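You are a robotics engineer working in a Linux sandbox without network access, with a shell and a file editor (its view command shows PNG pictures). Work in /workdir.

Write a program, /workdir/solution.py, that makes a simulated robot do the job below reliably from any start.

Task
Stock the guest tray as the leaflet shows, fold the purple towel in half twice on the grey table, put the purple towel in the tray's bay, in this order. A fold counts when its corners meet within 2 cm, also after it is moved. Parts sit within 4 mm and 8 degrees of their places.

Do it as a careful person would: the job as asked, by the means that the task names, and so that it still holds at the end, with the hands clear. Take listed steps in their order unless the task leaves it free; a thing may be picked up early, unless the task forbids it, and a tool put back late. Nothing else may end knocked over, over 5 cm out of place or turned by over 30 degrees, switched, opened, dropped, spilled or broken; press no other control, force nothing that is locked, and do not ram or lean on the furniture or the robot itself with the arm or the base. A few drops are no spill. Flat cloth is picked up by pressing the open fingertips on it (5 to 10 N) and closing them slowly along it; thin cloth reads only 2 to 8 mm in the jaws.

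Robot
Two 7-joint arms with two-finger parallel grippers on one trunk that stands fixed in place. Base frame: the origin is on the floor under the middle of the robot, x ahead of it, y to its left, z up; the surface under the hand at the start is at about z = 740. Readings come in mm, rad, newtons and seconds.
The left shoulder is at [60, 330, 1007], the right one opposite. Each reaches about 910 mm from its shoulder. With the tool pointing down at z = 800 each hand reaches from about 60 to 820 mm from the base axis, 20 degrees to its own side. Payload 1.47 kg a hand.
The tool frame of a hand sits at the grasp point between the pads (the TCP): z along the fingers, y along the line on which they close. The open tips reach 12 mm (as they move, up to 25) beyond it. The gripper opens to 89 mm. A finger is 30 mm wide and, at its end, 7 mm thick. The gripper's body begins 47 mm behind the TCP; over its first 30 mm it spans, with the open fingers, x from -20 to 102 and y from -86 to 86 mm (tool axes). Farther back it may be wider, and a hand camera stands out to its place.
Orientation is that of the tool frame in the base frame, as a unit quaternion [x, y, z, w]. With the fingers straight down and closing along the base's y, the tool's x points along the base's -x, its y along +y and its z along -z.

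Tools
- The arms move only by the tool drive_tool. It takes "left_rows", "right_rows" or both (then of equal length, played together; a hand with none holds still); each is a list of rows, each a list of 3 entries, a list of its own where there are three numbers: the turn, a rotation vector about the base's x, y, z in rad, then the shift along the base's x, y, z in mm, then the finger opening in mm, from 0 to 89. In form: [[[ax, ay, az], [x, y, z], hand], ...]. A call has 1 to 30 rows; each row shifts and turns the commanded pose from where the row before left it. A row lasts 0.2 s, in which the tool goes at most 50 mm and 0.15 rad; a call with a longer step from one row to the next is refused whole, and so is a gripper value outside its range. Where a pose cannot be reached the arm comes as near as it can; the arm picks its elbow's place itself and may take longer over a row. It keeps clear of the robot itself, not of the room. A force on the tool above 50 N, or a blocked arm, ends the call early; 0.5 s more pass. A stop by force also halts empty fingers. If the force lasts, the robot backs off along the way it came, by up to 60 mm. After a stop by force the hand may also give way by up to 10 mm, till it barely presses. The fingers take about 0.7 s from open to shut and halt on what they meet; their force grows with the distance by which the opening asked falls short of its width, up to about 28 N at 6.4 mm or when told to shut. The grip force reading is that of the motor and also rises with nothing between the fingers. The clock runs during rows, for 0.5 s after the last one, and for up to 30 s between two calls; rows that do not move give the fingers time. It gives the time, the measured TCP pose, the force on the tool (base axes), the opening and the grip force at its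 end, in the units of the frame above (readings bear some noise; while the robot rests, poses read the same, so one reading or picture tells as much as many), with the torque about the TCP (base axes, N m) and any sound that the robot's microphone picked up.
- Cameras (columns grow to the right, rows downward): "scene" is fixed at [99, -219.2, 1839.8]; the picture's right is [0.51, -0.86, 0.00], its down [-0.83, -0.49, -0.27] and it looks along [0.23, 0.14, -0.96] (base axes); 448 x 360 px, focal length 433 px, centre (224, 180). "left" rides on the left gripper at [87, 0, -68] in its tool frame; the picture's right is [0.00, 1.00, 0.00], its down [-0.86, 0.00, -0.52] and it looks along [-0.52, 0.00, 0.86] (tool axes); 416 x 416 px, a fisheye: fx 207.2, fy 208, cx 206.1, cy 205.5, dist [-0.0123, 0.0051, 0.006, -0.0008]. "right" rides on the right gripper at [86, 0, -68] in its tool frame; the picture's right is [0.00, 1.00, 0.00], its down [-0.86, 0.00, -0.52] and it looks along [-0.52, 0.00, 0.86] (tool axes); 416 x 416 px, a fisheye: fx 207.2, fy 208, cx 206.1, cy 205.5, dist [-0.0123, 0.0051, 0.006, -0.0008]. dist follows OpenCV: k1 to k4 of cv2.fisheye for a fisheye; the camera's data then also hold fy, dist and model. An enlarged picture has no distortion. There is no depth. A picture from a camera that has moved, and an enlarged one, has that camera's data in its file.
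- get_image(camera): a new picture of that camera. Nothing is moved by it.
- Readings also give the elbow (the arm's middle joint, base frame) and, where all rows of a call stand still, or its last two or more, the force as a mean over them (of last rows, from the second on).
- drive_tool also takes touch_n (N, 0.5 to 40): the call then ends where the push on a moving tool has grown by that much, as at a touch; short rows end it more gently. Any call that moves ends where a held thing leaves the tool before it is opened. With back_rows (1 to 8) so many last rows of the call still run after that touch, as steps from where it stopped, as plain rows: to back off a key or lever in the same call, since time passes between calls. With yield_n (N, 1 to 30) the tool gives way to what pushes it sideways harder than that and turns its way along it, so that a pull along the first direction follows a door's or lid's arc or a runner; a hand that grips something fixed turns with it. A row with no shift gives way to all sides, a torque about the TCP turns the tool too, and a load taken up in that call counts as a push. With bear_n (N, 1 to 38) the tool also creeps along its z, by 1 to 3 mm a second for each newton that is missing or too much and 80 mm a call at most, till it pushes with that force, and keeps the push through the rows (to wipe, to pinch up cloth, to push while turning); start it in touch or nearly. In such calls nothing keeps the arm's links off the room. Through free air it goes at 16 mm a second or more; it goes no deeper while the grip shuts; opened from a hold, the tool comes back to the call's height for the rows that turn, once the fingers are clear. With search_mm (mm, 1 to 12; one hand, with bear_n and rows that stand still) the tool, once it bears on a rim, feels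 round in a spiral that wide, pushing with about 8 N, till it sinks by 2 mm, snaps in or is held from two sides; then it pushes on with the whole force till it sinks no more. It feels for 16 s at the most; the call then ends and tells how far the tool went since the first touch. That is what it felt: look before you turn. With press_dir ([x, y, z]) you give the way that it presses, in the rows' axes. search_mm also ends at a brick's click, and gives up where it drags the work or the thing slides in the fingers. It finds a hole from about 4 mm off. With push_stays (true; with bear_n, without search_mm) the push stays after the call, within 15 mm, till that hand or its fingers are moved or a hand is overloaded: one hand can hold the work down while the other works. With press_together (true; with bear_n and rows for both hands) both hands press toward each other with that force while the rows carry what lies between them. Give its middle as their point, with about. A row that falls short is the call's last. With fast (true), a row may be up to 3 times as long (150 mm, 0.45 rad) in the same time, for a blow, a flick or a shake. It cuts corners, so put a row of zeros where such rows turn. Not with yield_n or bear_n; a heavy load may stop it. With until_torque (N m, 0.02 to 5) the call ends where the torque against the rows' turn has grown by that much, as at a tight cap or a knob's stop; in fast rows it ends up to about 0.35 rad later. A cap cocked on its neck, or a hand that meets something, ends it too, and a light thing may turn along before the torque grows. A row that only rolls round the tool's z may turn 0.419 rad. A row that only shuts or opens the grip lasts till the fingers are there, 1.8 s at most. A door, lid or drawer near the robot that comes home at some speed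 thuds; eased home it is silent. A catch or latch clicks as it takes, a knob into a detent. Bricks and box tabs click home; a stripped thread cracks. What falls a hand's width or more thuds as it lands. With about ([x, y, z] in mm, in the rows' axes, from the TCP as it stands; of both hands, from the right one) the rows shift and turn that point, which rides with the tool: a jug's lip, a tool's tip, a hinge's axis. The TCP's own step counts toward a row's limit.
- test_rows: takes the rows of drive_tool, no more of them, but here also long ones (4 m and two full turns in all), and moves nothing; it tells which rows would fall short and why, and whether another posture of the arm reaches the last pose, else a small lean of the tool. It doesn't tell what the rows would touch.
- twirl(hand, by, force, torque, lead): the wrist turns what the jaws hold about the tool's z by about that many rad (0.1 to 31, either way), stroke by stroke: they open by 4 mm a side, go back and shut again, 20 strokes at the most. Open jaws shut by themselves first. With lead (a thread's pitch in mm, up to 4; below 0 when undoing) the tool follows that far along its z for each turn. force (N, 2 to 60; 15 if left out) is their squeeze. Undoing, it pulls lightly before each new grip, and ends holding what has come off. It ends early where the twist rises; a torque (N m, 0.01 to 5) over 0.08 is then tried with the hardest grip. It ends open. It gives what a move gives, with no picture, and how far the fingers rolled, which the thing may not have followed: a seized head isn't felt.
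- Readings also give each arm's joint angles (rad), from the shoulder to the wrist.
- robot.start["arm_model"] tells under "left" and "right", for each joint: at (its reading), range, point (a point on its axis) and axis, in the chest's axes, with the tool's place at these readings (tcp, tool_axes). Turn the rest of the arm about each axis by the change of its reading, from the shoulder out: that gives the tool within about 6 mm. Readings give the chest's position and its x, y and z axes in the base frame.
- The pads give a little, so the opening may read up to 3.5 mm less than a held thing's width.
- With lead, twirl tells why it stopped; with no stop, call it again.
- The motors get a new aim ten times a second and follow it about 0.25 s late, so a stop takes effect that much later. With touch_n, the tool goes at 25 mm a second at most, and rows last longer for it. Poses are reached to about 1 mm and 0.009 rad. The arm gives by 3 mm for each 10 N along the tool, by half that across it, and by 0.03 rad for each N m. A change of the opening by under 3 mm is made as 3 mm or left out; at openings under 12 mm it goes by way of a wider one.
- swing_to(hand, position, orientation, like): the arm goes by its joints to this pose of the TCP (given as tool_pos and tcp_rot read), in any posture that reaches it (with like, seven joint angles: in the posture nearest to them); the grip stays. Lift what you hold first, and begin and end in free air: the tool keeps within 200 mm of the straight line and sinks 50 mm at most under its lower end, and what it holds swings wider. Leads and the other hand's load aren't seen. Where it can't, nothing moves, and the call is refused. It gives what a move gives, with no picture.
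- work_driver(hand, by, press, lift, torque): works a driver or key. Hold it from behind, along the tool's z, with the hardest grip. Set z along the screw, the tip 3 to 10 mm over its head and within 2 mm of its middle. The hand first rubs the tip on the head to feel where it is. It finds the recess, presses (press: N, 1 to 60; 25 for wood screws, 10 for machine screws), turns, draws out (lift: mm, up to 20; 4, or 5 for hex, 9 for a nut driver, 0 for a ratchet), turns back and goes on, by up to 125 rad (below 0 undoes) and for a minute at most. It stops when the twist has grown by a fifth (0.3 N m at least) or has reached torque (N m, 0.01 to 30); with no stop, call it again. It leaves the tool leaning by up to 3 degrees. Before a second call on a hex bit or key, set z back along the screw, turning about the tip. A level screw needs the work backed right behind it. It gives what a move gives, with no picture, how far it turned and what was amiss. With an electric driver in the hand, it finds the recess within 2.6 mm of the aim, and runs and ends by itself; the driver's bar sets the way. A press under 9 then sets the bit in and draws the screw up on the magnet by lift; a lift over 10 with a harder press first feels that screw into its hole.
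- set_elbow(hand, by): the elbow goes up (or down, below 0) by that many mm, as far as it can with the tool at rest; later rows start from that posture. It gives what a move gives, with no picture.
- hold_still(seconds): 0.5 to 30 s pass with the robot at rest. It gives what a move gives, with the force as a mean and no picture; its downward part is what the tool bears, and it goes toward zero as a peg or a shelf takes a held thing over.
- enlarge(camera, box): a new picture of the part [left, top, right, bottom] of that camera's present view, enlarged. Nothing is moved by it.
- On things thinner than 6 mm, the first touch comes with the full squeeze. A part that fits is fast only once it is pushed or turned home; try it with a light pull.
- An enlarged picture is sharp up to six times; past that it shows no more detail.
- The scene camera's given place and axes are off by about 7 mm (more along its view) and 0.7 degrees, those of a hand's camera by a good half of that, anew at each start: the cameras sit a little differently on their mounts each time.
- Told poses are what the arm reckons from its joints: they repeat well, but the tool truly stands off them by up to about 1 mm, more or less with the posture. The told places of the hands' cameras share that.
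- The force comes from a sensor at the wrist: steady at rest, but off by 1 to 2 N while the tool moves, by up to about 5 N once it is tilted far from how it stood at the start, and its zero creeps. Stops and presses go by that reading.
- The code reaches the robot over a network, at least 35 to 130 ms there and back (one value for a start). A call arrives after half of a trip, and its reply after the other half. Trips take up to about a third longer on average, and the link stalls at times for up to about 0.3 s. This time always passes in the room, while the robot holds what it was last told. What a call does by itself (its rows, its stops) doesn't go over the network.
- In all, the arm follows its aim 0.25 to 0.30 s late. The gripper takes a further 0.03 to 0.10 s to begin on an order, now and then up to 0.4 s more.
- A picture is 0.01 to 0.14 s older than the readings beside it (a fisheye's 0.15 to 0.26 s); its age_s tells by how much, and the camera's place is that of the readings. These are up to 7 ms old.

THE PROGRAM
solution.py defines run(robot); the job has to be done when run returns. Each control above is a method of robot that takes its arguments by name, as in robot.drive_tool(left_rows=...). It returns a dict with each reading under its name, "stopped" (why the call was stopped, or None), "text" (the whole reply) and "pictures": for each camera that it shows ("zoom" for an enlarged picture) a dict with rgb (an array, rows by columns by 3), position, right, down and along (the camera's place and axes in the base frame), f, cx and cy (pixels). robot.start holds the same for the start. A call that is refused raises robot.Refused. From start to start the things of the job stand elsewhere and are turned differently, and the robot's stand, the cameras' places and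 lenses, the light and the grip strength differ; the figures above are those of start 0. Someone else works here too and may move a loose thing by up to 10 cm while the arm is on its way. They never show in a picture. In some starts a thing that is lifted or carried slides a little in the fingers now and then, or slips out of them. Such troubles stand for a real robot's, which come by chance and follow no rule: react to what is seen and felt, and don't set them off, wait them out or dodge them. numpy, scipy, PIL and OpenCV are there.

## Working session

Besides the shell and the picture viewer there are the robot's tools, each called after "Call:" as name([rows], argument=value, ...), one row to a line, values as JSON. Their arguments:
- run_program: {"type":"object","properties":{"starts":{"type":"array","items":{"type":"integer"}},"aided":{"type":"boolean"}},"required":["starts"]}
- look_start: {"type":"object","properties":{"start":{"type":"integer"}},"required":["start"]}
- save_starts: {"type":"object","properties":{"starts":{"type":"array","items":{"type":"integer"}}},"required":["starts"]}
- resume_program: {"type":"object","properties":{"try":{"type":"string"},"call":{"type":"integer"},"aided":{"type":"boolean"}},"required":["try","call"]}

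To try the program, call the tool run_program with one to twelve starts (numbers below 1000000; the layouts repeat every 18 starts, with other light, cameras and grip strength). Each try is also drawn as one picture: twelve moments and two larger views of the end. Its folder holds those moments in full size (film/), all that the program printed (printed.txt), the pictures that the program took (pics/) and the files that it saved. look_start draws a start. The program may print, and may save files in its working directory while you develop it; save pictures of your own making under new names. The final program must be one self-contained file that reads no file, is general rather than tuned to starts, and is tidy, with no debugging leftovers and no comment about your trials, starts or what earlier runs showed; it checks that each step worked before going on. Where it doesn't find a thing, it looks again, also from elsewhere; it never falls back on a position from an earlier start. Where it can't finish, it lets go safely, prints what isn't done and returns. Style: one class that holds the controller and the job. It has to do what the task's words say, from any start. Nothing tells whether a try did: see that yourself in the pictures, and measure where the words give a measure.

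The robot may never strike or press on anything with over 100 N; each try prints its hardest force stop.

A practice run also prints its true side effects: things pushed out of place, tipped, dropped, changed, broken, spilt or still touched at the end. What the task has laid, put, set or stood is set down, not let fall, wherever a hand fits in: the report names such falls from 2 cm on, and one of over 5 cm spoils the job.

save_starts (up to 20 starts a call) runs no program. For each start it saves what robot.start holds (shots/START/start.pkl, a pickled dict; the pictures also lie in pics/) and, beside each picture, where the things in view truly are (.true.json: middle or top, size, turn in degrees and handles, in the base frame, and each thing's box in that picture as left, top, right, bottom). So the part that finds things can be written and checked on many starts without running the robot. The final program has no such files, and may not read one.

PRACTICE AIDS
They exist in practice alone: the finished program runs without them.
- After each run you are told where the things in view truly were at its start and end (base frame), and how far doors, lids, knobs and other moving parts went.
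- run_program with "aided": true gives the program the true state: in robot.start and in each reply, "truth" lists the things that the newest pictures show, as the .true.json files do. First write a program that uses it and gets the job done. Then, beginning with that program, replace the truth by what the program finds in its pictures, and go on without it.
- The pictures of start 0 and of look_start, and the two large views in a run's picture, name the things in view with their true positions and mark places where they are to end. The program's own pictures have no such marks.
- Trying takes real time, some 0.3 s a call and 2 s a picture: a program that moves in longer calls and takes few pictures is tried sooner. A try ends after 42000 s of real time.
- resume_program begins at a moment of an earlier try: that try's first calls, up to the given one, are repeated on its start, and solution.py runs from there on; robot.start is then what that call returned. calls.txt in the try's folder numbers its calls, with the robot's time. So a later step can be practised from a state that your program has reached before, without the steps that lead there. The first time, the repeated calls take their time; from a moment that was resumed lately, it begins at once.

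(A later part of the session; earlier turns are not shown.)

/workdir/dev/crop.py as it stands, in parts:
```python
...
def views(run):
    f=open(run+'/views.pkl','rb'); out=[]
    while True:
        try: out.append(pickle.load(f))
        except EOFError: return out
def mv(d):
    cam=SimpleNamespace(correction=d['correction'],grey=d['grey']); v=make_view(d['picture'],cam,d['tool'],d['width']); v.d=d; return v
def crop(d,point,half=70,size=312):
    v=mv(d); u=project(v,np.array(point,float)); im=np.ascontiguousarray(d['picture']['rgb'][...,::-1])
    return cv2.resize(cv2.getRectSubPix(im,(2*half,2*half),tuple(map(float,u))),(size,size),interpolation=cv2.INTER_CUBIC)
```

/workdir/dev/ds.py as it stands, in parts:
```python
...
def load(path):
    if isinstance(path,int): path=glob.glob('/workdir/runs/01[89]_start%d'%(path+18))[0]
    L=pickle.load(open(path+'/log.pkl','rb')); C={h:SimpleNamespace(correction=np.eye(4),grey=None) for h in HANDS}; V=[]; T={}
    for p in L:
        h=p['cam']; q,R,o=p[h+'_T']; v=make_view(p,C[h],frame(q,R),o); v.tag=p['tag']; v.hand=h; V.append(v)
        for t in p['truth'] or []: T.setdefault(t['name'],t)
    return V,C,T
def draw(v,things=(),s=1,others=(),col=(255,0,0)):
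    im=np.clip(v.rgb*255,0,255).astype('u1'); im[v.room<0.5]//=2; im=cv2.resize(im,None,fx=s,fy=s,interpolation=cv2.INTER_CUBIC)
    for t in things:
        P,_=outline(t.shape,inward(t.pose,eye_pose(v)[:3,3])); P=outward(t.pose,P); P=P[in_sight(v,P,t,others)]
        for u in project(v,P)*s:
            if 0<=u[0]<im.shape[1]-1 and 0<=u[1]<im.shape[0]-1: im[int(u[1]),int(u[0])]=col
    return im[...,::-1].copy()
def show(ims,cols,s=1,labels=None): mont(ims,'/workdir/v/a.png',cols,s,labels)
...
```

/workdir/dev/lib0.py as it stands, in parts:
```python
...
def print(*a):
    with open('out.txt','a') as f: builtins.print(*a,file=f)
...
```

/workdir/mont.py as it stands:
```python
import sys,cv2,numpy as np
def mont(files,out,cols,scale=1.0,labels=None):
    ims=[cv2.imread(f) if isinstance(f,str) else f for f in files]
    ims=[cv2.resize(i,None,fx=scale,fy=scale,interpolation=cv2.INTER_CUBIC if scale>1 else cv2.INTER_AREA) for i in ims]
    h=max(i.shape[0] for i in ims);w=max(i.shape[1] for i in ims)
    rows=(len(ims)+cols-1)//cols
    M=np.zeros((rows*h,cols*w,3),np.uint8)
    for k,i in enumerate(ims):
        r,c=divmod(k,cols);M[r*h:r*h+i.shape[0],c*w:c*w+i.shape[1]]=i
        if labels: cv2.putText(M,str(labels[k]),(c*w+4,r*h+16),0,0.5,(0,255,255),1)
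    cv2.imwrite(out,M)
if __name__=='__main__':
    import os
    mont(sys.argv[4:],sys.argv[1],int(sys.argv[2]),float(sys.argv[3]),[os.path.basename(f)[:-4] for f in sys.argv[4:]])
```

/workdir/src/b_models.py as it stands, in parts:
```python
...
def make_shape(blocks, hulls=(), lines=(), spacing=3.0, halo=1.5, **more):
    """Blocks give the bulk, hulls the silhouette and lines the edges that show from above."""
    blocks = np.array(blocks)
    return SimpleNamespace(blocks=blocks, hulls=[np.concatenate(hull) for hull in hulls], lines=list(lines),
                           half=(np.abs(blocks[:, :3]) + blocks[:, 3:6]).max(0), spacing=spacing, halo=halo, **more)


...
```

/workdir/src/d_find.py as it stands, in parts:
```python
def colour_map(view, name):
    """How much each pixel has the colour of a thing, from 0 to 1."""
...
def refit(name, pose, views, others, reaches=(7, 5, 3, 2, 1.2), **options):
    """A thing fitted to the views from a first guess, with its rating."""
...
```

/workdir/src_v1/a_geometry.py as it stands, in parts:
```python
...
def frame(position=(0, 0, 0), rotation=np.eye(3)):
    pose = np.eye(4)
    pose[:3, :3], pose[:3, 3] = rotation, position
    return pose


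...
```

```bash
cd /workdir; ls runs/023_start17 runs/023_start17/* | head -80; cat runs/023_start17/out.txt | tail -42; cat dev/crop.py dev/ds.py; cat build.sh
```

```text
runs/023_start17/calls.txt
runs/023_start17/film.png
runs/023_start17/notes.pkl
runs/023_start17/out.txt
runs/023_start17/printed.txt
runs/023_start17/solution.py
runs/023_start17/views.pkl

runs/023_start17:
calls.txt
film
film.png
notes.pkl
out.txt
pics
printed.txt
solution.py
views.pkl

runs/023_start17/film:
00_0s.png
01_13s.png
02_25s.png
03_64s.png
04_79s.png
05_99s.png
06_114s.png
07_129s.png
08_145s.png
09_170s.png
10_191s.png
11_210s.png

runs/023_start17/pics:
000_left.json
000_left.png
000_right.json
000_right.png
000_scene.json
000_scene.png
004_left.json
004_left.png
009_left.json
009_left.png
010_right.json
010_right.png
013_left.json
013_left.png
014_right.json
014_right.png
016_left.json
016_left.png
017_right.json
017_right.png
020_left.json
020_left.png
021_right.json
021_right.png
023_left.json
023_left.png
024_right.json
024_right.png
027_left.json
027_left.png
028_right.json
028_right.png
032_left.json
032_left.png
033_right.json
033_right.png
044_left.json
044_left.png
045_right.json
045_right.png
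050_left.json
050_left.png
051_right.json
051_right.png
061_left.json
061_left.png
   cam left [ 7.5  0.5 -5.8] [ 3.5 -2.  -4. ]
   cam right [ 1.2 -0.8 -1.2] [ 1.8 -0.9  1. ]
fold_towel  [t31 c23 cpu38]
 look_at_towel  [t31 c23 cpu38]
    pic14 towel [491.3 -84.3 740. ] yaw 1 r0.97 size [347.9 247.2] err [[4, -1], [2, 0], [5, 0], [1, 1]]
 arrange_towel  [t67 c27 cpu38]
 look_at_towel  [t84 c32 cpu38]
    pic16 towel [457.  -84.6 740. ] yaw 0 r0.98 size [348.1 246.5] err [[4, -2], [2, 0], [3, 1], [-2, 0]]
 arrange_towel  [t95 c36 cpu39]
 fold_near  [t95 c36 cpu39]
  pinch 35 0 1 [t95 c36 cpu39]
    compare [[-0.0, 0.0], [-3.0, 0.0]]
    hold [(4.8, 19.6, 768), (5.3, 16.7, 768)]
    hold [(4.8, 18.6, 777), (5.3, 16.9, 777)]
  release 47 7 [t112 c43 cpu39]
 look_at_towel  [t116 c45 cpu39]
    pic20 towel [358.5 -81.1 740. ] yaw -1 r0.97 size [142. 251.] c0 err [5.  5.7] HALF left [ 4.  3. 10.] right [-3.  6.  8.] top 15
 fold_left  [t120 c49 cpu40]
  pinch 48 2 [t124 c50 cpu40]
    compare [[-1.0, -0.0]]
    hold [(9.2, 21.0, 773)]
    hold [(8.7, 19.0, 790)]
  release 68 14 [t138 c55 cpu40]
 look_at_towel  [t141 c57 cpu40]
    pic23 towel [370.8 -14.9 740. ] yaw 1 r0.93 size [172.3 130.1] c0 err [ 1.9 12.5]   0,  0, 3   3,  2, 8   4, 12,16   1, -4,27 top 38 SPREAD 17 at [285.  36.] 1deg
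stow_towel  [t149 c61 cpu40]
 pinch 58 4 [t152 c62 cpu40]
    compare [[-5.0, -1.0]]
    hold [(23.2, 21.1, 774)]
    hold [(17.1, 19.5, 1013)]
 search tray right [t170 c69 cpu40]
    pic28 tray [ 461.5 -461.3  740. ] yaw 6 r0.35 err [ 1.5 -0.3] tilt 0/0 yaw 0.1
    lay tips [ -2.  49. 144.] corners [[-3.0, 80.0, 76.0], [35.0, 78.0, 108.0], [19.0, 82.0, 79.0], [10.0, 76.0, 78.0]] mid [ -1.  18. 114.]
    lay tips [ -3.  49. 118.] corners [[-8.0, 82.0, 50.0], [32.0, 78.0, 81.0], [16.0, 83.0, 53.0], [8.0, 77.0, 52.0]] mid [-5. 18. 88.]
    lay tips [-18.  50.  81.] corners [[-10.0, 81.0, 13.0], [19.0, 79.0, 46.0], [7.0, 82.0, 17.0], [-0.0, 76.0, 16.0]] mid [-16.  15.  56.]
    lay tips [-46.  52.  49.] corners [[-9.0, 85.0, 10.0], [-4.0, 84.0, 26.0], [7.0, 90.0, 21.0], [-1.0, 84.0, 14.0]] mid [-34.  13.  36.]
    lay tips [-62.  55.  24.] corners [[-6.0, 83.0, 10.0], [-10.0, 81.0, 36.0], [7.0, 85.0, 23.0], [-2.0, 81.0, 16.0]] mid [-44.  14.  26.]
 release 9 [t191 c85 cpu42]
    pic36 towel [ 414.2 -454.3  740. ] yaw 9 r0.86 size [127.2 161.9] c0 err [-105.1  -14.1]   0,  0,10   2,  3,15  -2, 10,23   0, -5,32 top 52 SPREAD 16 at [ 447. -373.] -80deg BAY mid [-48.  14.  24.] c0 [-5. 89. 10.] turn 4
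let_go left [t204 c93 cpu42]
let_go right [t205 c94 cpu42]
END t210 calls 96 pics 37 cpu 42 left bulges 418 489
exec(open('/workdir/dev/ds.py').read())
def views(run):
    f=open(run+'/views.pkl','rb'); out=[]
    while True:
        try: out.append(pickle.load(f))
        except EOFError: return out
def mv(d):
    cam=SimpleNamespace(correction=d['correction'],grey=d['grey']); v=make_view(d['picture'],cam,d['tool'],d['width']); v.d=d; return v
def crop(d,point,half=70,size=312):
    v=mv(d); u=project(v,np.array(point,float)); im=np.ascontiguousarray(d['picture']['rgb'][...,::-1])
    return cv2.resize(cv2.getRectSubPix(im,(2*half,2*half),tuple(map(float,u))),(size,size),interpolation=cv2.INTER_CUBIC)
import pickle,glob,sys,os,time
sys.path.insert(0,'/workdir')
from mont import mont
for f in sorted(glob.glob('/workdir/src/[a-d]_*.py')): exec(compile(open(f).read(),f,'exec'))
np.set_printoptions(precision=2,suppress=True,linewidth=170)
def load(path):
    if isinstance(path,int): path=glob.glob('/workdir/runs/01[89]_start%d'%(path+18))[0]
    L=pickle.load(open(path+'/log.pkl','rb')); C={h:SimpleNamespace(correction=np.eye(4),grey=None) for h in HANDS}; V=[]; T={}
    for p in L:
        h=p['cam']; q,R,o=p[h+'_T']; v=make_view(p,C[h],frame(q,R),o); v.tag=p['tag']; v.hand=h; V.append(v)
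        for t in p['truth'] or []: T.setdefault(t['name'],t)
    return V,C,T
def draw(v,things=(),s=1,others=(),col=(255,0,0)):
    im=np.clip(v.rgb*255,0,255).astype('u1'); im[v.room<0.5]//=2; im=cv2.resize(im,None,fx=s,fy=s,interpolation=cv2.INTER_CUBIC)
    for t in things:
        P,_=outline(t.shape,inward(t.pose,eye_pose(v)[:3,3])); P=outward(t.pose,P); P=P[in_sight(v,P,t,others)]
        for u in project(v,P)*s:
            if 0<=u[0]<im.shape[1]-1 and 0<=u[1]<im.shape[0]-1: im[int(u[1]),int(u[0])]=col
    return im[...,::-1].copy()
def show(ims,cols,s=1,labels=None): mont(ims,'/workdir/v/a.png',cols,s,labels)
def measure(lines,S,reach=1.2,tags=None,names=None):
    """per loop: shift x,y,z and growth in x,y"""
    for k,line in enumerate(lines):
        A=[];B=[];Wt=[]; c=(line.max(0)+line.min(0))/2; h=np.ptp(line,axis=0)/2+1e-6
        for th,W in S:
            t=SimpleNamespace(shape=SimpleNamespace(**{**vars(th.shape),'lines':[line],'hulls':[]}),pose=th.pose)
            for v in W:
                if tags and v.tag not in tags: continue
                m=match_edges(v,t,(),reach)
                if m is None: continue
                P,g,o,w=m; P=(inward(th.pose,P)-c)/h; g=g@th.pose[:3,:3]; n=np.hypot(0.4,0.2*np.linalg.norm(g,axis=1))
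                A.append(np.c_[g,g[:,:2]*P[:,:2]]/n[:,None]); B.append(o/n); Wt.append(w)
        A,B,Wt=map(np.concatenate,(A,B,Wt)); x=np.zeros(5)
        for i in range(12):
            w=Wt/(1+(A@x-B)**2); x=np.linalg.solve((A.T*w)@A+np.eye(5),(A.T*w)@B)
        print(k,'centre',c+x[:3],'size',2*(h[:2]+x[3:]),'was',c,2*h[:2],'support %.2f'%w.mean())
NAMES={'dish':'white soap dish','rack':'bamboo soap rack','soap':'orange guest soap','mug':'blue tooth mug','green':'green guest bottle','pink':'pink guest bottle','yellow':'yellow guest bottle'}
def loadc(n):
    V,C,T=load(n)
    for h in HANDS: calibrate_on_fingers([v for v in V if v.hand==h and v.fisheye is not None])
    return V,C,T
#!/bin/bash
# build.sh [extra files]: joins the sources (and dev extras) into solution.py
cd /workdir; cat src/[a-f]_*.py "$@" > solution.py; python3 -m py_compile solution.py && wc -l solution.py
```

```bash
cd /workdir; cat > /tmp/s.py <<'E'
exec(open('/workdir/dev/crop.py').read())
ims=[]
for r in ('023_start17','023_start1'):
    V=views('runs/'+r); print(len(V))
    for d in V[-12:]:
        ims.append(np.ascontiguousarray(d['picture']['rgb'][...,::-1]))
show(ims[:12],4,0.8)
E
OMP_NUM_THREADS=1 python3 /tmp/s.py; tail -22 runs/023_start1/out.txt; python3 - <<'E'
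import json,glob
f=sorted(glob.glob('/workdir/shots/0/**/*scene*.true.json',recursive=True))[0]
T=json.load(open(f)); T=T['things'] if isinstance(T,dict) else T
for t in T: print(t)
E
```

```text
37
32
 look_at_towel  [t115 c44 cpu40]
    pic20 towel [ 353.3 -159.8  740. ] yaw -0 r0.96 size [144.  254.4] c0 err [3.6 8.5] HALF left [6. 7. 9.] right [-3.  9. 12.] top 16
 fold_left  [t120 c48 cpu40]
  pinch 48 2 [t125 c49 cpu40]
    compare [[-2.0, 1.0]]
    hold [(12.5, 20.6, 771)]
    hold [(10.9, 17.5, 791)]
  release 68 14 [t139 c54 cpu40]
 look_at_towel  [t142 c56 cpu40]
    pic23 towel [366.6 -98.8 740. ] yaw 0 r0.93 size [176.2 130.3] c0 err [ 5.4 12.5]   0,  0, 3   4,  8, 7   7, 13,14   7,  1,26 top 39 SPREAD 15 at [278. -46.] -0deg
stow_towel  [t150 c60 cpu41]
 pinch 58 4 [t155 c61 cpu41]
    compare [[-6.0, 2.0]]
    hold [(22.1, 21.7, 776)]
    hold [(18.5, 17.8, 1014)]
 search tray right [t173 c68 cpu41]
    pic28 tray [ 473.4 -525.8  740. ] yaw 17 r0.32 err [0.4 0.2] tilt 0/0 yaw 0.1
 release 9 [t191 c75 cpu42]
    pic31 towel [ 427.5 -527.8  740. ] yaw 22 r0.85 size [126.8 172.4] c0 err [-97.4 -23.3]   0,  0,10   1,  9,24  -4, 11,36 -13, -4,46 top 46 SPREAD 21 at [ 442. -452.] -65deg BAY mid [-45.   7.  24.] c0 [-8. 80. 10.] turn 8
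let_go left [t204 c83 cpu43]
let_go right [t205 c84 cpu43]
END t210 calls 86 pics 32 cpu 43 left bulges 409 463
{'name': 'bamboo guest tray', 'centre': [435.0, -358.0, 752.0], 'size': [290.0, 250.0, 25.0], 'yaw': 82.0, 'tilt': 0, 'foot_top_z': [740.0, 765.0], 'box': [262, 140, 413, 286]}
{'name': 'white soap dish', 'centre': [317.0, 407.0, 758.0], 'size': [85.0, 56.0, 18.0], 'yaw': -135.0, 'tilt': 0, 'foot_top_z': [749.0, 767.0], 'box': [51, 88, 78, 122]}
{'name': 'bamboo soap rack', 'centre': [438.0, 376.0, 753.0], 'size': [70.0, 44.0, 9.0], 'yaw': -111.0, 'tilt': 0, 'foot_top_z': [749.0, 758.0], 'box': [86, 63, 114, 90]}
{'name': 'orange guest soap', 'centre': [297.0, 317.0, 762.0], 'size': [62.0, 40.0, 26.0], 'yaw': -6.0, 'tilt': 0, 'foot_top_z': [749.0, 775.0], 'box': [74, 114, 100, 139]}
{'name': 'blue tooth mug', 'centre': [398.0, 227.0, 790.0], 'size': [57.0, 56.0, 82.0], 'yaw': -92.0, 'tilt': 0, 'foot_top_z': [749.0, 831.0], 'box': [120, 91, 146, 122]}
{'name': 'green guest bottle', 'centre': [308.0, 241.0, 790.0], 'size': [28.0, 28.0, 82.0], 'yaw': -2.0, 'tilt': 0, 'foot_top_z': [749.0, 831.0], 'box': [102, 123, 120, 143]}
{'name': 'pink guest bottle', 'centre': [328.0, 195.0, 790.0], 'size': [28.0, 28.0, 82.0], 'yaw': 175.0, 'tilt': 0, 'foot_top_z': [749.0, 831.0], 'box': [122, 125, 138, 145]}
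{'name': 'yellow guest bottle', 'centre': [390.0, 157.0, 790.0], 'size': [28.0, 28.0, 82.0], 'yaw': -2.0, 'tilt': 0, 'foot_top_z': [749.0, 831.0], 'box': [148, 113, 162, 133]}
{'name': 'purple towel', 'centre': [426.0, 20.0, 743.0], 'corners': [[592.0, -106.0, 743.0], [603.0, 136.0, 744.0], [256.0, 148.0, 754.0], [248.0, -98.0, 743.0]], 'top_z': 755.0, 'own_corners': [[256.0, 148.0, 754.0], [248.0, -98.0, 743.0], [592.0, -106.0, 743.0], [603.0, 136.0, 744.0]], 'lies_open': 1.0, 'box': [132, 72, 279, 222]}
{'name': 'grey table', 'top': [645.0, -20.0, 740.0], 'size': [1260.0, 830.0], 'yaw': -90.0}
{'name': "tray's bay", 'top': [428.0, -412.0, 747.0], 'size': [168.0, 236.0], 'yaw': 82.0}
{'name': 'guest tray leaflet', 'centre': [712.0, -111.0, 873.0], 'size': [420.0, 193.0, 265.0], 'yaw': -90.0, 'tilt': 0, 'foot_top_z': [740.0, 1005.0], 'box': [219, 0, 415, 147]}
{'name': 'toiletries board', 'centre': [355.0, 289.0, 744.0], 'size': [300.0, 170.0, 9.0], 'yaw': -92.0, 'tilt': 0, 'foot_top_z': [740.0, 749.0], 'box': [47, 66, 171, 169]}
```

View /workdir/v/a.png

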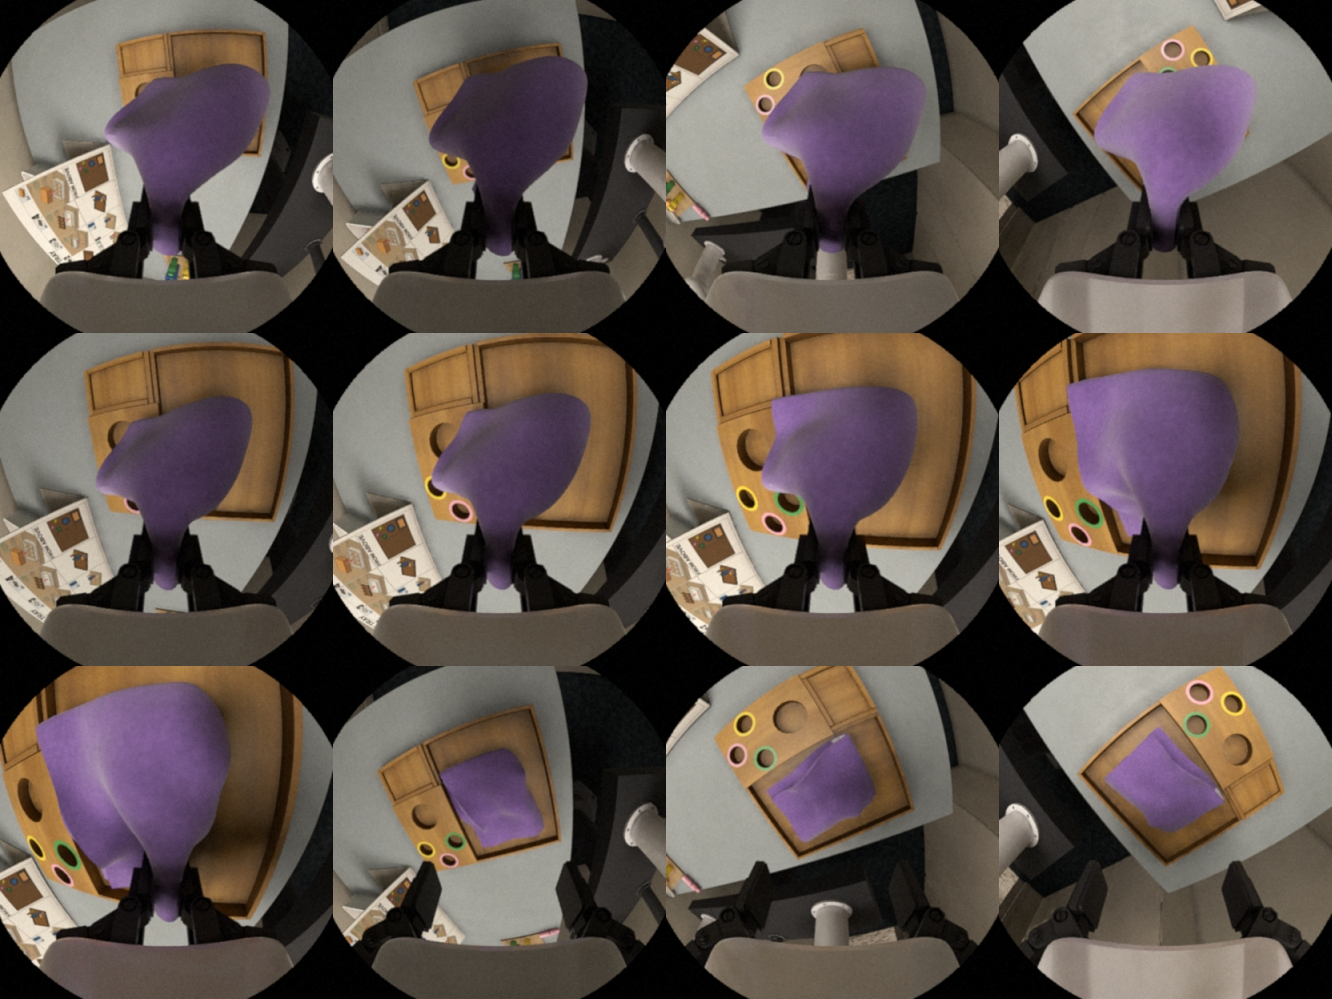

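```bash
cd /workdir; for r in runs/024_start{17,35,53,71,89,107,125,143,161,179,197}; do if head -1 $r/out.txt | grep -q spine; then echo == $r; cat $r/out.txt | cut -c1-170; fi; done; for r in runs/017_start*; do echo == $r; grep -E "^\(|^\[|FOLD2|^A |^B |^C " $r/out.txt | cut -c1-120; done
```

```text
== runs/024_start161
('spine', 20, 58, 0.25) False
  pinch w 4.4 27.7 [  3.  -1. 744.]
  pinch w 6.8 3.8 [  3.   1. 743.]
  tip err [array([0., 0., 1.]), array([1., 1., 2.])]
  q [[0.8, -0.1, 0.1, 2.4, -0.1, 0.7, 2.6], [0.5, -0.6, 0.0, 2.9, -0.1, 0.7, 2.1]]
FOLD1 [ 3.  8. 13.] [-8. 10. 15.] top 18.0 [292.  12. 743.]
  pinch w 8.3 25.5 [  1.   1. 748.]
  tip err [array([1., 0., 0.])]
FOLD2     0,  0, 3   2,  8, 7  -2, 10,12  -1, -2,27 top 36 SPREAD 13 at [291.   8.] 4 deg
  pinch w 18.5 27.1 [  1.   8. 753.]
  w 17.7
  hang [[-28, 2, -64], [-20, 40, -31], [-26, 19, -58], [-16, 8, -66], [41, 6, -30]]
A         0,  0, 3  14,  9, 8   9, 12,14  14, -1,24 top 51 SPREAD 18 at [296. -19.] 11 deg
  pinch w 16.4 26.3 [ -1.   8. 751.]
  w 16.1
  hang [[-5, 1, -65], [-3, 39, -31], [-5, 19, -58], [2, 15, -63], [57, 13, -26]]
B         0,  0, 3  14, 11, 8  12, 13,14  18, -2,24 top 54 SPREAD 19 at [277. -15.] 18 deg
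  pinch w 17.2 27.7 [ -0.   7. 750.]
  w 16.4
  hang [[-5, -3, -65], [0, 26, -33], [-2, 11, -56], [4, 8, -60], [52, 22, -25]]
C         0,  0, 3  14,  3, 9  13,  7,14  20, -5,26 top 53 SPREAD 21 at [262. -16.] 33 deg
t 948
== runs/024_start179
('spine', 32, 52, 0.25) False
  pinch w 4.4 21.9 [  4.   1. 744.]
  pinch w 4.8 20.3 [  3.  -1. 743.]
  tip err [array([ 0., -0.,  0.]), array([0., 1., 1.])]
  q [[0.8, -0.1, 0.1, 2.4, -0.1, 0.7, 2.6], [0.5, -0.6, -0.0, 2.9, -0.1, 0.7, 2.1]]
FOLD1 [ 1. 10. 13.] [-7. 12. 18.] top 18.0 [295.  12. 743.]
  pinch w 8.8 20.8 [  2.   1. 747.]
  tip err [array([-0., -0.,  0.])]
FOLD2     0,  0, 3   0,  9, 8  -2,  9,14   0,  0,28 top 36 SPREAD 11 at [294.   8.] 2 deg
  pinch w 10.8 20.2 [  1.   3. 755.]
  w 10.4
  hang [[-34, 4, -121], [-26, 31, -55], [-19, 13, -85], [7, 12, -104], [35, -2, -46]]
A         0,  0, 3  33,  2, 8   2, 12,12  -6, -5,33 top 53 SPREAD 41 at [322. -10.] -5 deg
  pinch w 12.8 22.1 [  0.   4. 753.]
  w 12.8
  hang [[-40, 18, -74], [-8, 43, -45], [-2, 35, -73], [19, 38, -86], [38, -7, -44]]
B         0,  0, 3  57, 19, 3  20, 15, 4   9, -3,22 top 62 SPREAD 61 at [305.   3.] -10 deg
  pinch w 15.6 20.7 [  1.   5. 758.]
  w 15.2
  hang [[-30, 23, -49], [-6, 39, -30], [-5, 23, -59], [21, 30, -74], [45, -5, -29]]
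C         0,  0, 3  52, 22,10  23, 11, 4   6, -6,24 top 62 SPREAD 57 at [294.   1.] 4 deg
t 819
== runs/024_start197
('spine', 32, 58, 0.25) True
  pinch w 6.5 3.6 [  3.  -1. 744.]
  pinch w 6.0 6.8 [  4.   0. 743.]
  tip err [array([-0., -0., -0.]), array([-0., -0.,  1.])]
  q [[0.8, -0.1, 0.1, 2.4, -0.1, 0.7, 2.6], [0.5, -0.6, 0.0, 2.9, -0.0, 0.7, 2.1]]
FOLD1 [ 4.  9. 12.] [-8. 11. 15.] top 17.0 [292.  12. 743.]
  pinch w 8.5 27.1 [  2.   1. 748.]
  tip err [array([ 0.,  1., -1.])]
FOLD2     0,  0, 3   2,  8, 7   0,  9,12  -1, -1,26 top 37 SPREAD 11 at [292.   7.] 5 deg
  pinch w 20.0 26.7 [  1.   8. 753.]
  w 19.5
  hang [[-29, -8, -68], [-30, 40, -33], [-34, 19, -59], [-21, 1, -70], [37, 12, -23]]
A         0,  0, 3  14, 23, 3   0, 27,17  -1, 12,34 top 45 SPREAD 28 at [317. -36.] 18 deg
Apat      0,  0, 3  11, 28, 4   0, 29,17  -1, 13,31 top 37 SPREAD 31 at [315. -38.] 19 deg
  pinch w 17.2 27.8 [  1.   7. 754.]
  w 16.8
  hang [[-18, -25, -72], [-34, 29, -38], [-30, 17, -65], [-17, 2, -75], [37, 15, -26]]
B         0,  0, 3   4, 25, 5  -1, 29,23   0, 13,34 top 41 SPREAD 29 at [312. -38.] 28 deg
Bpat      0,  0, 3   5, 29, 4  -2, 30,18  -1, 15,33 top 43 SPREAD 31 at [312. -38.] 27 deg
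  pinch w 16.5 27.4 [ -1.   6. 753.]
  w 16.0
  hang [[-16, -23, -72], [-36, 26, -36], [-28, 14, -64], [-14, 0, -73], [37, 19, -25]]
C         0,  0, 3   8,  5, 6  -1,  3,14   0,-11,26 top 38 SPREAD 19 at [292. -18.] 33 deg
Cpat      0,  0, 3   7,  6, 6  -1,  3,14  -1,-11,25 top 38 SPREAD 20 at [292. -17.] 32 deg
t 1027
== runs/017_start107
FOLD2     0,  0, 3   4,  7, 6  -2,  9,11  -2,  0,27 top 37 SPREAD 11 at [292.   7.] 4 deg
A         0,  0, 3   2, -2, 9  -8, -4,13  -6,-19,26 top 46 SPREAD 20 at [332.  33.] 8 deg
B         0,  0, 3   9,-26, 9   0,-24,14   5,-38,25 top 55 SPREAD 39 at [310.  52.] 15 deg
C         0,  0, 3  10,-26, 9   2,-27,14   8,-41,26 top 60 SPREAD 42 at [298.  52.] 22 deg
== runs/017_start125
FOLD2     0,  0, 3   3,  8, 7  -1,  9,13   0, -2,26 top 41 SPREAD 11 at [291.   7.] 3 deg
A         0,  0, 3 -12, -7, 7 -21, -7,11 -15,-21,27 top 41 SPREAD 26 at [358.  40.] -2 deg
B         0,  0, 3  -3, 24,17 -11, 24,21  -6,  7,34 top 37 SPREAD 27 at [351.  17.] 1 deg
C         0,  0, 3  -9, 26,16 -19, 24,20 -15,  5,32 top 43 SPREAD 31 at [359.  23.] 1 deg
== runs/017_start143
FOLD2     0,  0, 3   0,  7, 8  -1, 10,14  -1, -3,26 top 38 SPREAD 14 at [292.   7.] 4 deg
A         0,  0, 3   4, 16,17   0, 16,32  -1, -1,40 top 40 SPREAD 19 at [340.  10.] 4 deg
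B         0,  0, 3   3, 27, 3   0, 30,15   0, 12,34 top 39 SPREAD 30 at [339.   2.] 7 deg
C         0,  0, 3   6, 26, 3   2, 31,17   2, 11,34 top 39 SPREAD 31 at [336.   2.] 10 deg
== runs/017_start161
FOLD2     0,  0, 3   1,  1, 9   4, 16,10   0,  0,27 top 35 SPREAD 18 at [294.  10.] 3 deg
A         0,  0, 3   0,  4, 8  -1, 16, 8  -8,  0,29 top 39 SPREAD 18 at [345.  22.] 1 deg
B         0,  0, 3   0,  6, 7  -1, 17, 8  -4,  1,28 top 38 SPREAD 17 at [344.  31.] 1 deg
C         0,  0, 3   3, 28, 9   3, 36,10  -3, 19,37 top 38 SPREAD 37 at [346.  21.] 3 deg
== runs/017_start17
FOLD2     0,  0, 3   0,  6, 8  -1, 10,14  -1, -2,28 top 35 SPREAD 13 at [291.   9.] 4 deg
A         0,  0, 3  15,  8, 8  13, 10,14  14, -5,26 top 41 SPREAD 18 at [320.  22.] 4 deg
B         0,  0, 3   9,  5, 8   8,  6,14   8, -9,25 top 54 SPREAD 16 at [327.  33.] 1 deg
C         0,  0, 3   7,  1, 8   7,  4,14   7,-11,26 top 59 SPREAD 16 at [330.  38.] 1 deg
== runs/017_start179
FOLD2     0,  0, 3   0, -3, 9   4, 18, 8  -1,  0,28 top 36 SPREAD 23 at [293.  11.] 3 deg
A         0,  0, 3   3,-30, 9   4,-12,11   3,-27,27 top 40 SPREAD 31 at [327.  42.] 9 deg
B         0,  0, 3   2,-51, 8   2,-29,10   0,-46,24 top 48 SPREAD 52 at [313.  55.] 17 deg
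C         0,  0, 3 -11,-65, 8 -16,-43, 9 -14,-60,25 top 51 SPREAD 66 at [325.  79.] 15 deg
== runs/017_start197
FOLD2     0,  0, 3   2,  6, 8   4, 12,12   3, -1,26 top 37 SPREAD 14 at [293.   7.] 3 deg
A         0,  0, 3   3,  6, 7   6, 11,12   6, -4,25 top 36 SPREAD 15 at [327.  14.] 11 deg
B         0,  0, 3   3,  5, 7   4,  7,13   6, -7,24 top 55 SPREAD 15 at [315.  19.] 16 deg
C         0,  0, 3   2,  3, 8   3,  6,13   4,-11,24 top 63 SPREAD 17 at [307.  25.] 18 deg
== runs/017_start35
FOLD2     0,  0, 3   2,  6, 7   0,  8,13  -1, -2,26 top 37 SPREAD 12 at [290.   9.] 3 deg
A         0,  0, 3  10, 24,15  11, 27,21  11, 11,36 top 39 SPREAD 30 at [325.   0.] 9 deg
B         0,  0, 3  13, 21,16  11, 23,22  13,  6,37 top 41 SPREAD 26 at [321.   8.] 11 deg
C         0,  0, 3  11, 21,18  10, 22,24  12,  5,37 top 37 SPREAD 25 at [319.  17.] 11 deg
== runs/017_start53
FOLD2     0,  0, 3   0,  7, 8   1,  8,14   0, -3,26 top 38 SPREAD 13 at [293.   8.] 3 deg
A         0,  0, 7  -3,  0,17  -9, -3,22  -7,-19,32 top 35 SPREAD 21 at [343.  34.] 5 deg
B         0,  0, 3   4, 21,17  -5, 16,24  -1,  1,34 top 36 SPREAD 22 at [339.  14.] 11 deg
C         0,  0, 3   3, 28, 4  -4, 25,14  -2,  9,34 top 38 SPREAD 28 at [339.   7.] 16 deg
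== runs/017_start71
FOLD2     0,  0, 3   2,  6, 7  -2,  7,12  -1, -6,28 top 36 SPREAD 14 at [291.  10.] 3 deg
A         0,  0, 4   5,  5, 8  -2,  4,12  -1,-12,28 top 37 SPREAD 19 at [329.  16.] 10 deg
B         0,  0, 3   2,  4, 8  -4,  2,13  -4,-16,27 top 37 SPREAD 22 at [328.  25.] 11 deg
C         0,  0, 3   2,  3, 8  -4,  0,13  -4,-19,29 top 39 SPREAD 24 at [323.  30.] 15 deg
== runs/017_start89
FOLD2     0,  0, 3   0,  5, 9   0,  8,14  -2, -4,28 top 36 SPREAD 14 at [294.  10.] 3 deg
A         0,  0, 3   2,  6, 7   1,  6,14   0, -7,27 top 40 SPREAD 14 at [326.  11.] 13 deg
B         0,  0, 3   1,  3, 8   3,  6,14   4, -8,26 top 50 SPREAD 15 at [310.  16.] 17 deg
C         0,  0, 3   1,  3, 8   2,  4,14   3,-10,26 top 59 SPREAD 15 at [306.  25.] 17 deg
```

```bash
cd /workdir; ls dev; tail -12 runs/017_start17/solution.py; for r in runs/017_start*; do echo == $r; head -1 $r/out.txt; grep -E "pinch w|  w " $r/out.txt | tail -6 | head -2; done; python3 - <<'E'
import pickle
K=[97.2, -17.2, 237.0, 71.3, 112.6, 23.9, 118.0, 49.9, 170.1, 5.2, 111.5]
for n in range(17,200,18):
    p=pickle.load(open('/workdir/shots/%d/start.pkl'%n,'rb'))['pictures']['scene']['position']; print(n,K.index(round(float(p[0]),1)))
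E
```

```text
cal0.npy
calR.pkl
cfg.py
cl.py
crop.py
debug.py
ds.py
e1.py
e10.py
e11.py
e12.py
e13.py
e2.py
e3.py
e4.py
e5.py
e6.py
e7.py
e8.py
e9.py
fk.py
lay.py
lib0.py
m2.py
m3.py
m4.py
m5.py
m6.py
meas.py
o1.txt
o2.txt
t1.py
t2.py
t3.py
t4.py
t5.py
t6.py
t7.py
t8.py
tray0.pkl
world0.pkl
world1.pkl
world10.pkl
world11.pkl
world12.pkl
world13.pkl
world14.pkl
world15.pkl
world16.pkl
world17.pkl
world2.pkl
world3.pkl
world4.pkl
world5.pkl
world6.pkl
world7.pkl
world8.pkl
world9.pkl
    b.both({h:[W(L+drag+10,Lb+30,lam2),W(L+drag+5,Lb+12,lam2),W(0.55*L+drag*0.6,0.72*Lb,lam2),W(0.2*L+drag*0.3,0.35*Lb,(lam+lam2)/2),W(0,3,lam)]},v=20)
    release(b,Y,d,lam,min(89,(dist+14)/np.cos(lam)),742)
    b.go(h,np.r_[m[:2],880],down(-np.pi)); b.pic(h,[56,80,356,380],tag+'end')
    return stack(b,tag)
def run(robot):
    b=B(robot); k=KEYS.index(round(float(b.st['pictures']['scene']['position'][0]),1)); t0=time.time()
    F=[{},dict(lean1=0),dict(s2=86),dict(s2=60),dict(lean2=0.2),dict(g2=42),dict(g2=56),dict(H2=85),dict(sh=5),dict(sh=0),dict(ax=5)][k]
    C=[(55,50,0.3,0.3,15),(55,58,0.25,0.25,15),(55,68,0.2,0.2,15),(55,58,0.25,0.7,15),(40,58,0.25,0.25,15),(40,58,0.25,0.7,15),(70,58,0.25,0.25,15),(70,58,0.25,0.7,15),(86,58,0.25,0.5,15),(55,58,0.25,0.5,35),(25,58,0.25,0.5,15)][k]
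    print(F,C)
    S=folds(b,**F)
    for tag in 'ABC': S=carry(b,S,*C,tag,dx=45*(tag=='A'))
    print('t',int(time.time()-t0))
== runs/017_start107
{'g2': 42} (40, 58, 0.25, 0.7, 15)
  pinch w 15.6 22.0 [  0.   5. 753.]
  w 14.1
== runs/017_start125
{'g2': 56} (70, 58, 0.25, 0.25, 15)
  pinch w 14.4 25.4 [  0.   5. 753.]
  w 13.3
== runs/017_start143
{'H2': 85} (70, 58, 0.25, 0.7, 15)
  pinch w 14.4 28.6 [  1.   3. 754.]
  w 13.1
== runs/017_start161
{'sh': 5} (86, 58, 0.25, 0.5, 15)
  pinch w 15.1 27.7 [  1.   4. 752.]
  w 14.3
== runs/017_start17
{} (55, 50, 0.3, 0.3, 15)
  pinch w 16.5 20.0 [  0.   6. 753.]
  w 16.0
== runs/017_start179
{'sh': 0} (55, 58, 0.25, 0.5, 35)
  pinch w 12.8 21.7 [  2.   2. 757.]
  w 12.4
== runs/017_start197
{'ax': 5} (25, 58, 0.25, 0.5, 15)
  pinch w 19.2 25.5 [  1.   8. 753.]
  w 18.5
== runs/017_start35
{'lean1': 0} (55, 58, 0.25, 0.25, 15)
  pinch w 18.7 18.4 [  1.   7. 751.]
  w 18.4
== runs/017_start53
{'s2': 86} (55, 68, 0.2, 0.2, 15)
  pinch w 18.4 25.8 [  2.   7. 751.]
  w 17.2
== runs/017_start71
{'s2': 60} (55, 58, 0.25, 0.7, 15)
  pinch w 17.5 23.2 [  0.   7. 752.]
  w 16.5
== runs/017_start89
{'lean2': 0.2} (40, 58, 0.25, 0.25, 15)
  pinch w 18.3 22.9 [ -0.   6. 753.]
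  w 17.9
17 0
35 1
53 2
71 3
89 4
107 5
125 6
143 7
161 8
179 9
197 10
```

```bash
cd /workdir; python3 - <<'E'
import json,glob,numpy as np
for n in range(18):
    T={}
    for f in sorted(glob.glob('/workdir/shots/%d/**/*.true.json'%n,recursive=True)):
        D=json.load(open(f)); D=D['things'] if isinstance(D,dict) else D
        for t in D: T.setdefault(t['name'],t)
    tw=T['purple towel']; c=np.array(tw['own_corners']); 
    parts=[t for k,t in T.items() if any(w in k for w in('bottle','mug','soap'))]
    ymin=min(t['centre'][1] for t in parts)
    lying=[t['name'][:6] for t in parts if t['tilt']>20]
    print(n,'towel',tw['centre'][:2],'left y',c[[0,3],1],'zmax',c[:,2].max(),'board',T['toiletries board']['centre'][:2],T['toiletries board']['yaw'],'tray',T['bamboo guest tray']['centre'][:2],T['bamboo guest tray']['yaw'],'parts ymin',ymin,lying)
E
```

```text
0 towel [426.0, 20.0] left y [148. 136.] zmax 754.0 board [355.0, 289.0] -92.0 tray [435.0, -358.0] 82.0 parts ymin 157.0 []
1 towel [492.0, -101.0] left y [28. 15.] zmax 756.0 board [395.0, 214.0] -93.0 tray [473.0, -526.0] 17.0 parts ymin 66.0 ['yellow']
2 towel [410.0, -89.0] left y [36. 32.] zmax 744.0 board [353.0, 236.0] -91.0 tray [414.0, -373.0] 180.0 parts ymin 107.0 []
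3 towel [443.0, 58.0] left y [177. 184.] zmax 752.0 board [359.0, 336.0] -84.0 tray [410.0, -400.0] 61.0 parts ymin 211.0 []
4 towel [409.0, 6.0] left y [164.  85.] zmax 753.0 board [353.0, 278.0] -91.0 tray [454.0, -364.0] -94.0 parts ymin 99.0 ['pink g']
5 towel [500.0, -7.0] left y [116. 115.] zmax 759.0 board [400.0, 310.0] -90.0 tray [490.0, -386.0] -174.0 parts ymin 98.0 ['pink g', 'yellow']
6 towel [466.0, -153.0] left y [-15. -46.] zmax 744.0 board [400.0, 160.0] -90.0 tray [457.0, -470.0] -85.0 parts ymin -54.0 ['yellow']
7 towel [406.0, 30.0] left y [184. 117.] zmax 751.0 board [360.0, 306.0] -90.0 tray [421.0, -399.0] 83.0 parts ymin 89.0 ['yellow']
8 towel [499.0, -6.0] left y [119. 114.] zmax 760.0 board [400.0, 310.0] -90.0 tray [472.0, -346.0] 112.0 parts ymin 173.0 ['green ']
9 towel [474.0, 0.0] left y [145.  97.] zmax 753.0 board [400.0, 260.0] -90.0 tray [474.0, -427.0] -167.0 parts ymin 34.0 ['green ', 'pink g']
10 towel [436.0, -33.0] left y [100.  79.] zmax 756.0 board [350.0, 260.0] -90.0 tray [416.0, -436.0] 75.0 parts ymin 143.0 []
11 towel [452.0, -45.0] left y [76. 80.] zmax 760.0 board [361.0, 257.0] -86.0 tray [435.0, -423.0] 92.0 parts ymin 157.0 ['green ']
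12 towel [439.0, -49.0] left y [75. 72.] zmax 749.0 board [357.0, 245.0] -92.0 tray [409.0, -391.0] -85.0 parts ymin 118.0 ['yellow']
13 towel [451.0, 50.0] left y [173. 173.] zmax 760.0 board [358.0, 364.0] -87.0 tray [399.0, -321.0] 96.0 parts ymin 220.0 ['green ']
14 towel [438.0, -35.0] left y [98. 77.] zmax 753.0 board [350.0, 260.0] -90.0 tray [429.0, -344.0] -104.0 parts ymin 122.0 ['yellow']
15 towel [446.0, 14.0] left y [132. 140.] zmax 756.0 board [360.0, 378.0] -92.0 tray [405.0, -239.0] -104.0 parts ymin 185.0 ['yellow']
16 towel [443.0, -35.0] left y [96. 79.] zmax 758.0 board [372.0, 258.0] -90.0 tray [412.0, -402.0] 116.0 parts ymin 112.0 []
17 towel [490.0, -85.0] left y [37. 38.] zmax 748.0 board [416.0, 288.0] -79.0 tray [460.0, -461.0] 6.0 parts ymin 116.0 ['pink g']
```

```bash
cd /workdir; cat > dev/t9.py <<'E'
exec(open('/workdir/dev/crop.py').read())
base=SHAPES['tray']
def shape(hull):
    return make_shape(base.blocks,halo=-1,lines=base.lines,hulls=[[rim(290,250,1),rim(290,250,24.5)]] if hull else ())
def masked(d):
    v=mv(d); v.room=v.room*(cv2.dilate(colour_map(v,'towel'),np.ones((9,9),np.uint8))<0.5); v.room=v.room.astype('f4'); return v
ims=[]
for r,ks in (('023_start17',(25,29,30)),('023_start1',(25,))):
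    V=views('runs/'+r)
    for k in ks:
        d=V[k]; v=masked(d); P=d['things']['tray']
        for hull in(0,1):
            SHAPES['tray']=shape(hull)
            t=refit('tray',P,[v],[])
            out=[]
            for sh in ((12,0),(0,12),(-20,0),(0,-20),(40,0),(0,40),(-70,0),(0,-70),(20,20)):
                u=refit('tray',P@frame((*sh,0)),[v],[]); out.append('%.2f%s'%(u.rating,'*' if np.linalg.norm((u.pose-t.pose)[:2,3])<4 else ''))
            print(r,k,'hull',hull,'r %.2f n%d'%(t.rating,t.seen),(t.pose-P)[:2,3],' '.join(out))
        ims.append(draw(v,[t],1.5))
show(ims,2)
E
OMP_NUM_THREADS=1 python3 dev/t9.py; grep -h " tray " runs/02[0-2]*/out.txt | cut -c1-100 | head -40
```

```text
023_start17 25 hull 0 r 0.52 n171 [0.19 0.54] 0.48 0.37 0.29 0.42 0.20 0.08 0.18 0.31 0.14
023_start17 25 hull 1 r 0.67 n381 [-0.06  0.25] 0.44 0.45 0.40 0.37 0.31 0.24 0.28 0.32 0.06
023_start17 29 hull 0 r 0.67 n244 [0.73 1.19] 0.67* 0.37 0.38 0.41 0.18 0.20 0.22 0.33 0.07
023_start17 29 hull 1 r 0.67 n514 [0.08 0.07] 0.44 0.36 0.46 0.31 0.26 0.23 0.30 0.34 0.13
023_start17 30 hull 0 r 0.74 n362 [-1.72  1.35] 0.74* 0.40 0.33 0.24 0.19 0.25 0.22 0.32 0.05
023_start17 30 hull 1 r 0.74 n621 [-1.55  0.58] 0.36 0.39 0.40 0.35 0.23 0.30 0.28 0.37 0.18
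023_start1 25 hull 0 r 0.60 n102 [ 0.91 -2.61] 0.31 0.52 0.41 0.54 0.15 0.20 0.30 0.35 0.21
023_start1 25 hull 1 r 0.72 n353 [-0.29 -0.52] 0.52 0.52 0.47 0.39 0.25 0.31 0.37 0.37 0.20
    pic12 tray [ 434.8 -358.   740. ] yaw 82 r0.61 err [-0.2  0. ] tilt 0/0 yaw 0.0
    pic18 tray [ 434.  -358.2  740. ] yaw 82 r0.76 err [-1.  -0.2] tilt 0/0 yaw 0.0
    pic25 tray [ 434.8 -357.2  740. ] yaw 82 r0.81 err [-0.2  0.8] tilt 0/0 yaw 0.3
    pic29 tray [ 433.5 -357.5  740. ] yaw 82 r0.42 err [-1.5  0.5] tilt 0/0 yaw 0.1
    pic31 tray [ 433.4 -357.4  740. ] yaw 82 r0.57 err [-1.6  0.6] tilt 0/0 yaw 0.1
    pic33 tray [ 433.6 -357.6  740. ] yaw 82 r0.60 err [-1.4  0.4] tilt 0/0 yaw 0.2
    pic35 tray [ 433.5 -357.6  740. ] yaw 82 r0.59 err [-1.5  0.4] tilt 0/0 yaw 0.1
    pic37 tray [ 433.6 -357.7  740. ] yaw 82 r0.62 err [-1.4  0.3] tilt 0/0 yaw 0.1
    pic39 tray [ 433.6 -357.3  740. ] yaw 82 r0.60 err [-1.4  0.7] tilt 0/0 yaw 0.2
    pic44 tray [ 433.3 -358.   740. ] yaw 82 r0.79 err [-1.7 -0. ] tilt 0/0 yaw 0.0
    pic48 tray [ 434.9 -357.5  740. ] yaw 82 r0.82 err [-0.1  0.5] tilt 0/0 yaw 0.1
    pic52 tray [ 435.1 -357.9  740. ] yaw 82 r0.85 err [0.1 0.1] tilt 0/0 yaw -0.0
    pic56 tray [ 435.  -357.8  740. ] yaw 82 r0.83 err [0.  0.2] tilt 0/0 yaw -0.0
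    pic58 tray [ 435.1 -358.2  740. ] yaw 82 r0.81 err [ 0.1 -0.2] tilt 0/0 yaw -0.0
    pic60 tray [ 434.8 -358.1  740. ] yaw 82 r0.79 err [-0.2 -0.1] tilt 0/0 yaw -0.0
    pic64 tray [ 434.5 -357.5  740. ] yaw 82 r0.64 err [-0.5  0.5] tilt 0/0 yaw -0.0
    pic12 tray [ 473.  -525.8  740. ] yaw 17 r0.67 err [0.  0.2] tilt 0/0 yaw -0.1
    pic12 tray [ 457.1 -470.2  740. ] yaw -85 r0.51 err [ 0.1 -0.2] tilt 0/0 yaw -0.4
    pic18 tray [ 457.  -469.7  740. ] yaw -85 r0.79 err [-0.   0.3] tilt 0/0 yaw -0.3
    pic20 tray [ 457.4 -469.5  740. ] yaw -85 r0.76 err [0.4 0.5] tilt 0/0 yaw -0.4
    pic22 tray [ 457.  -469.6  740. ] yaw -85 r0.78 err [-0.   0.4] tilt 0/0 yaw -0.3
    pic24 tray [ 456.9 -469.9  740. ] yaw -85 r0.76 err [-0.1  0.1] tilt 0/0 yaw -0.3
    pic26 tray [ 456.9 -470.   740. ] yaw -85 r0.77 err [-0.1 -0. ] tilt 0/0 yaw -0.3
    pic28 tray [ 456.8 -469.7  740. ] yaw -85 r0.77 err [-0.2  0.3] tilt 0/0 yaw -0.2
    pic33 tray [ 456.9 -469.8  740. ] yaw -85 r0.78 err [-0.1  0.2] tilt 0/0 yaw -0.2
    pic44 tray [ 456.9 -469.9  740. ] yaw -85 r0.77 err [-0.1  0.1] tilt 0/0 yaw -0.2
```

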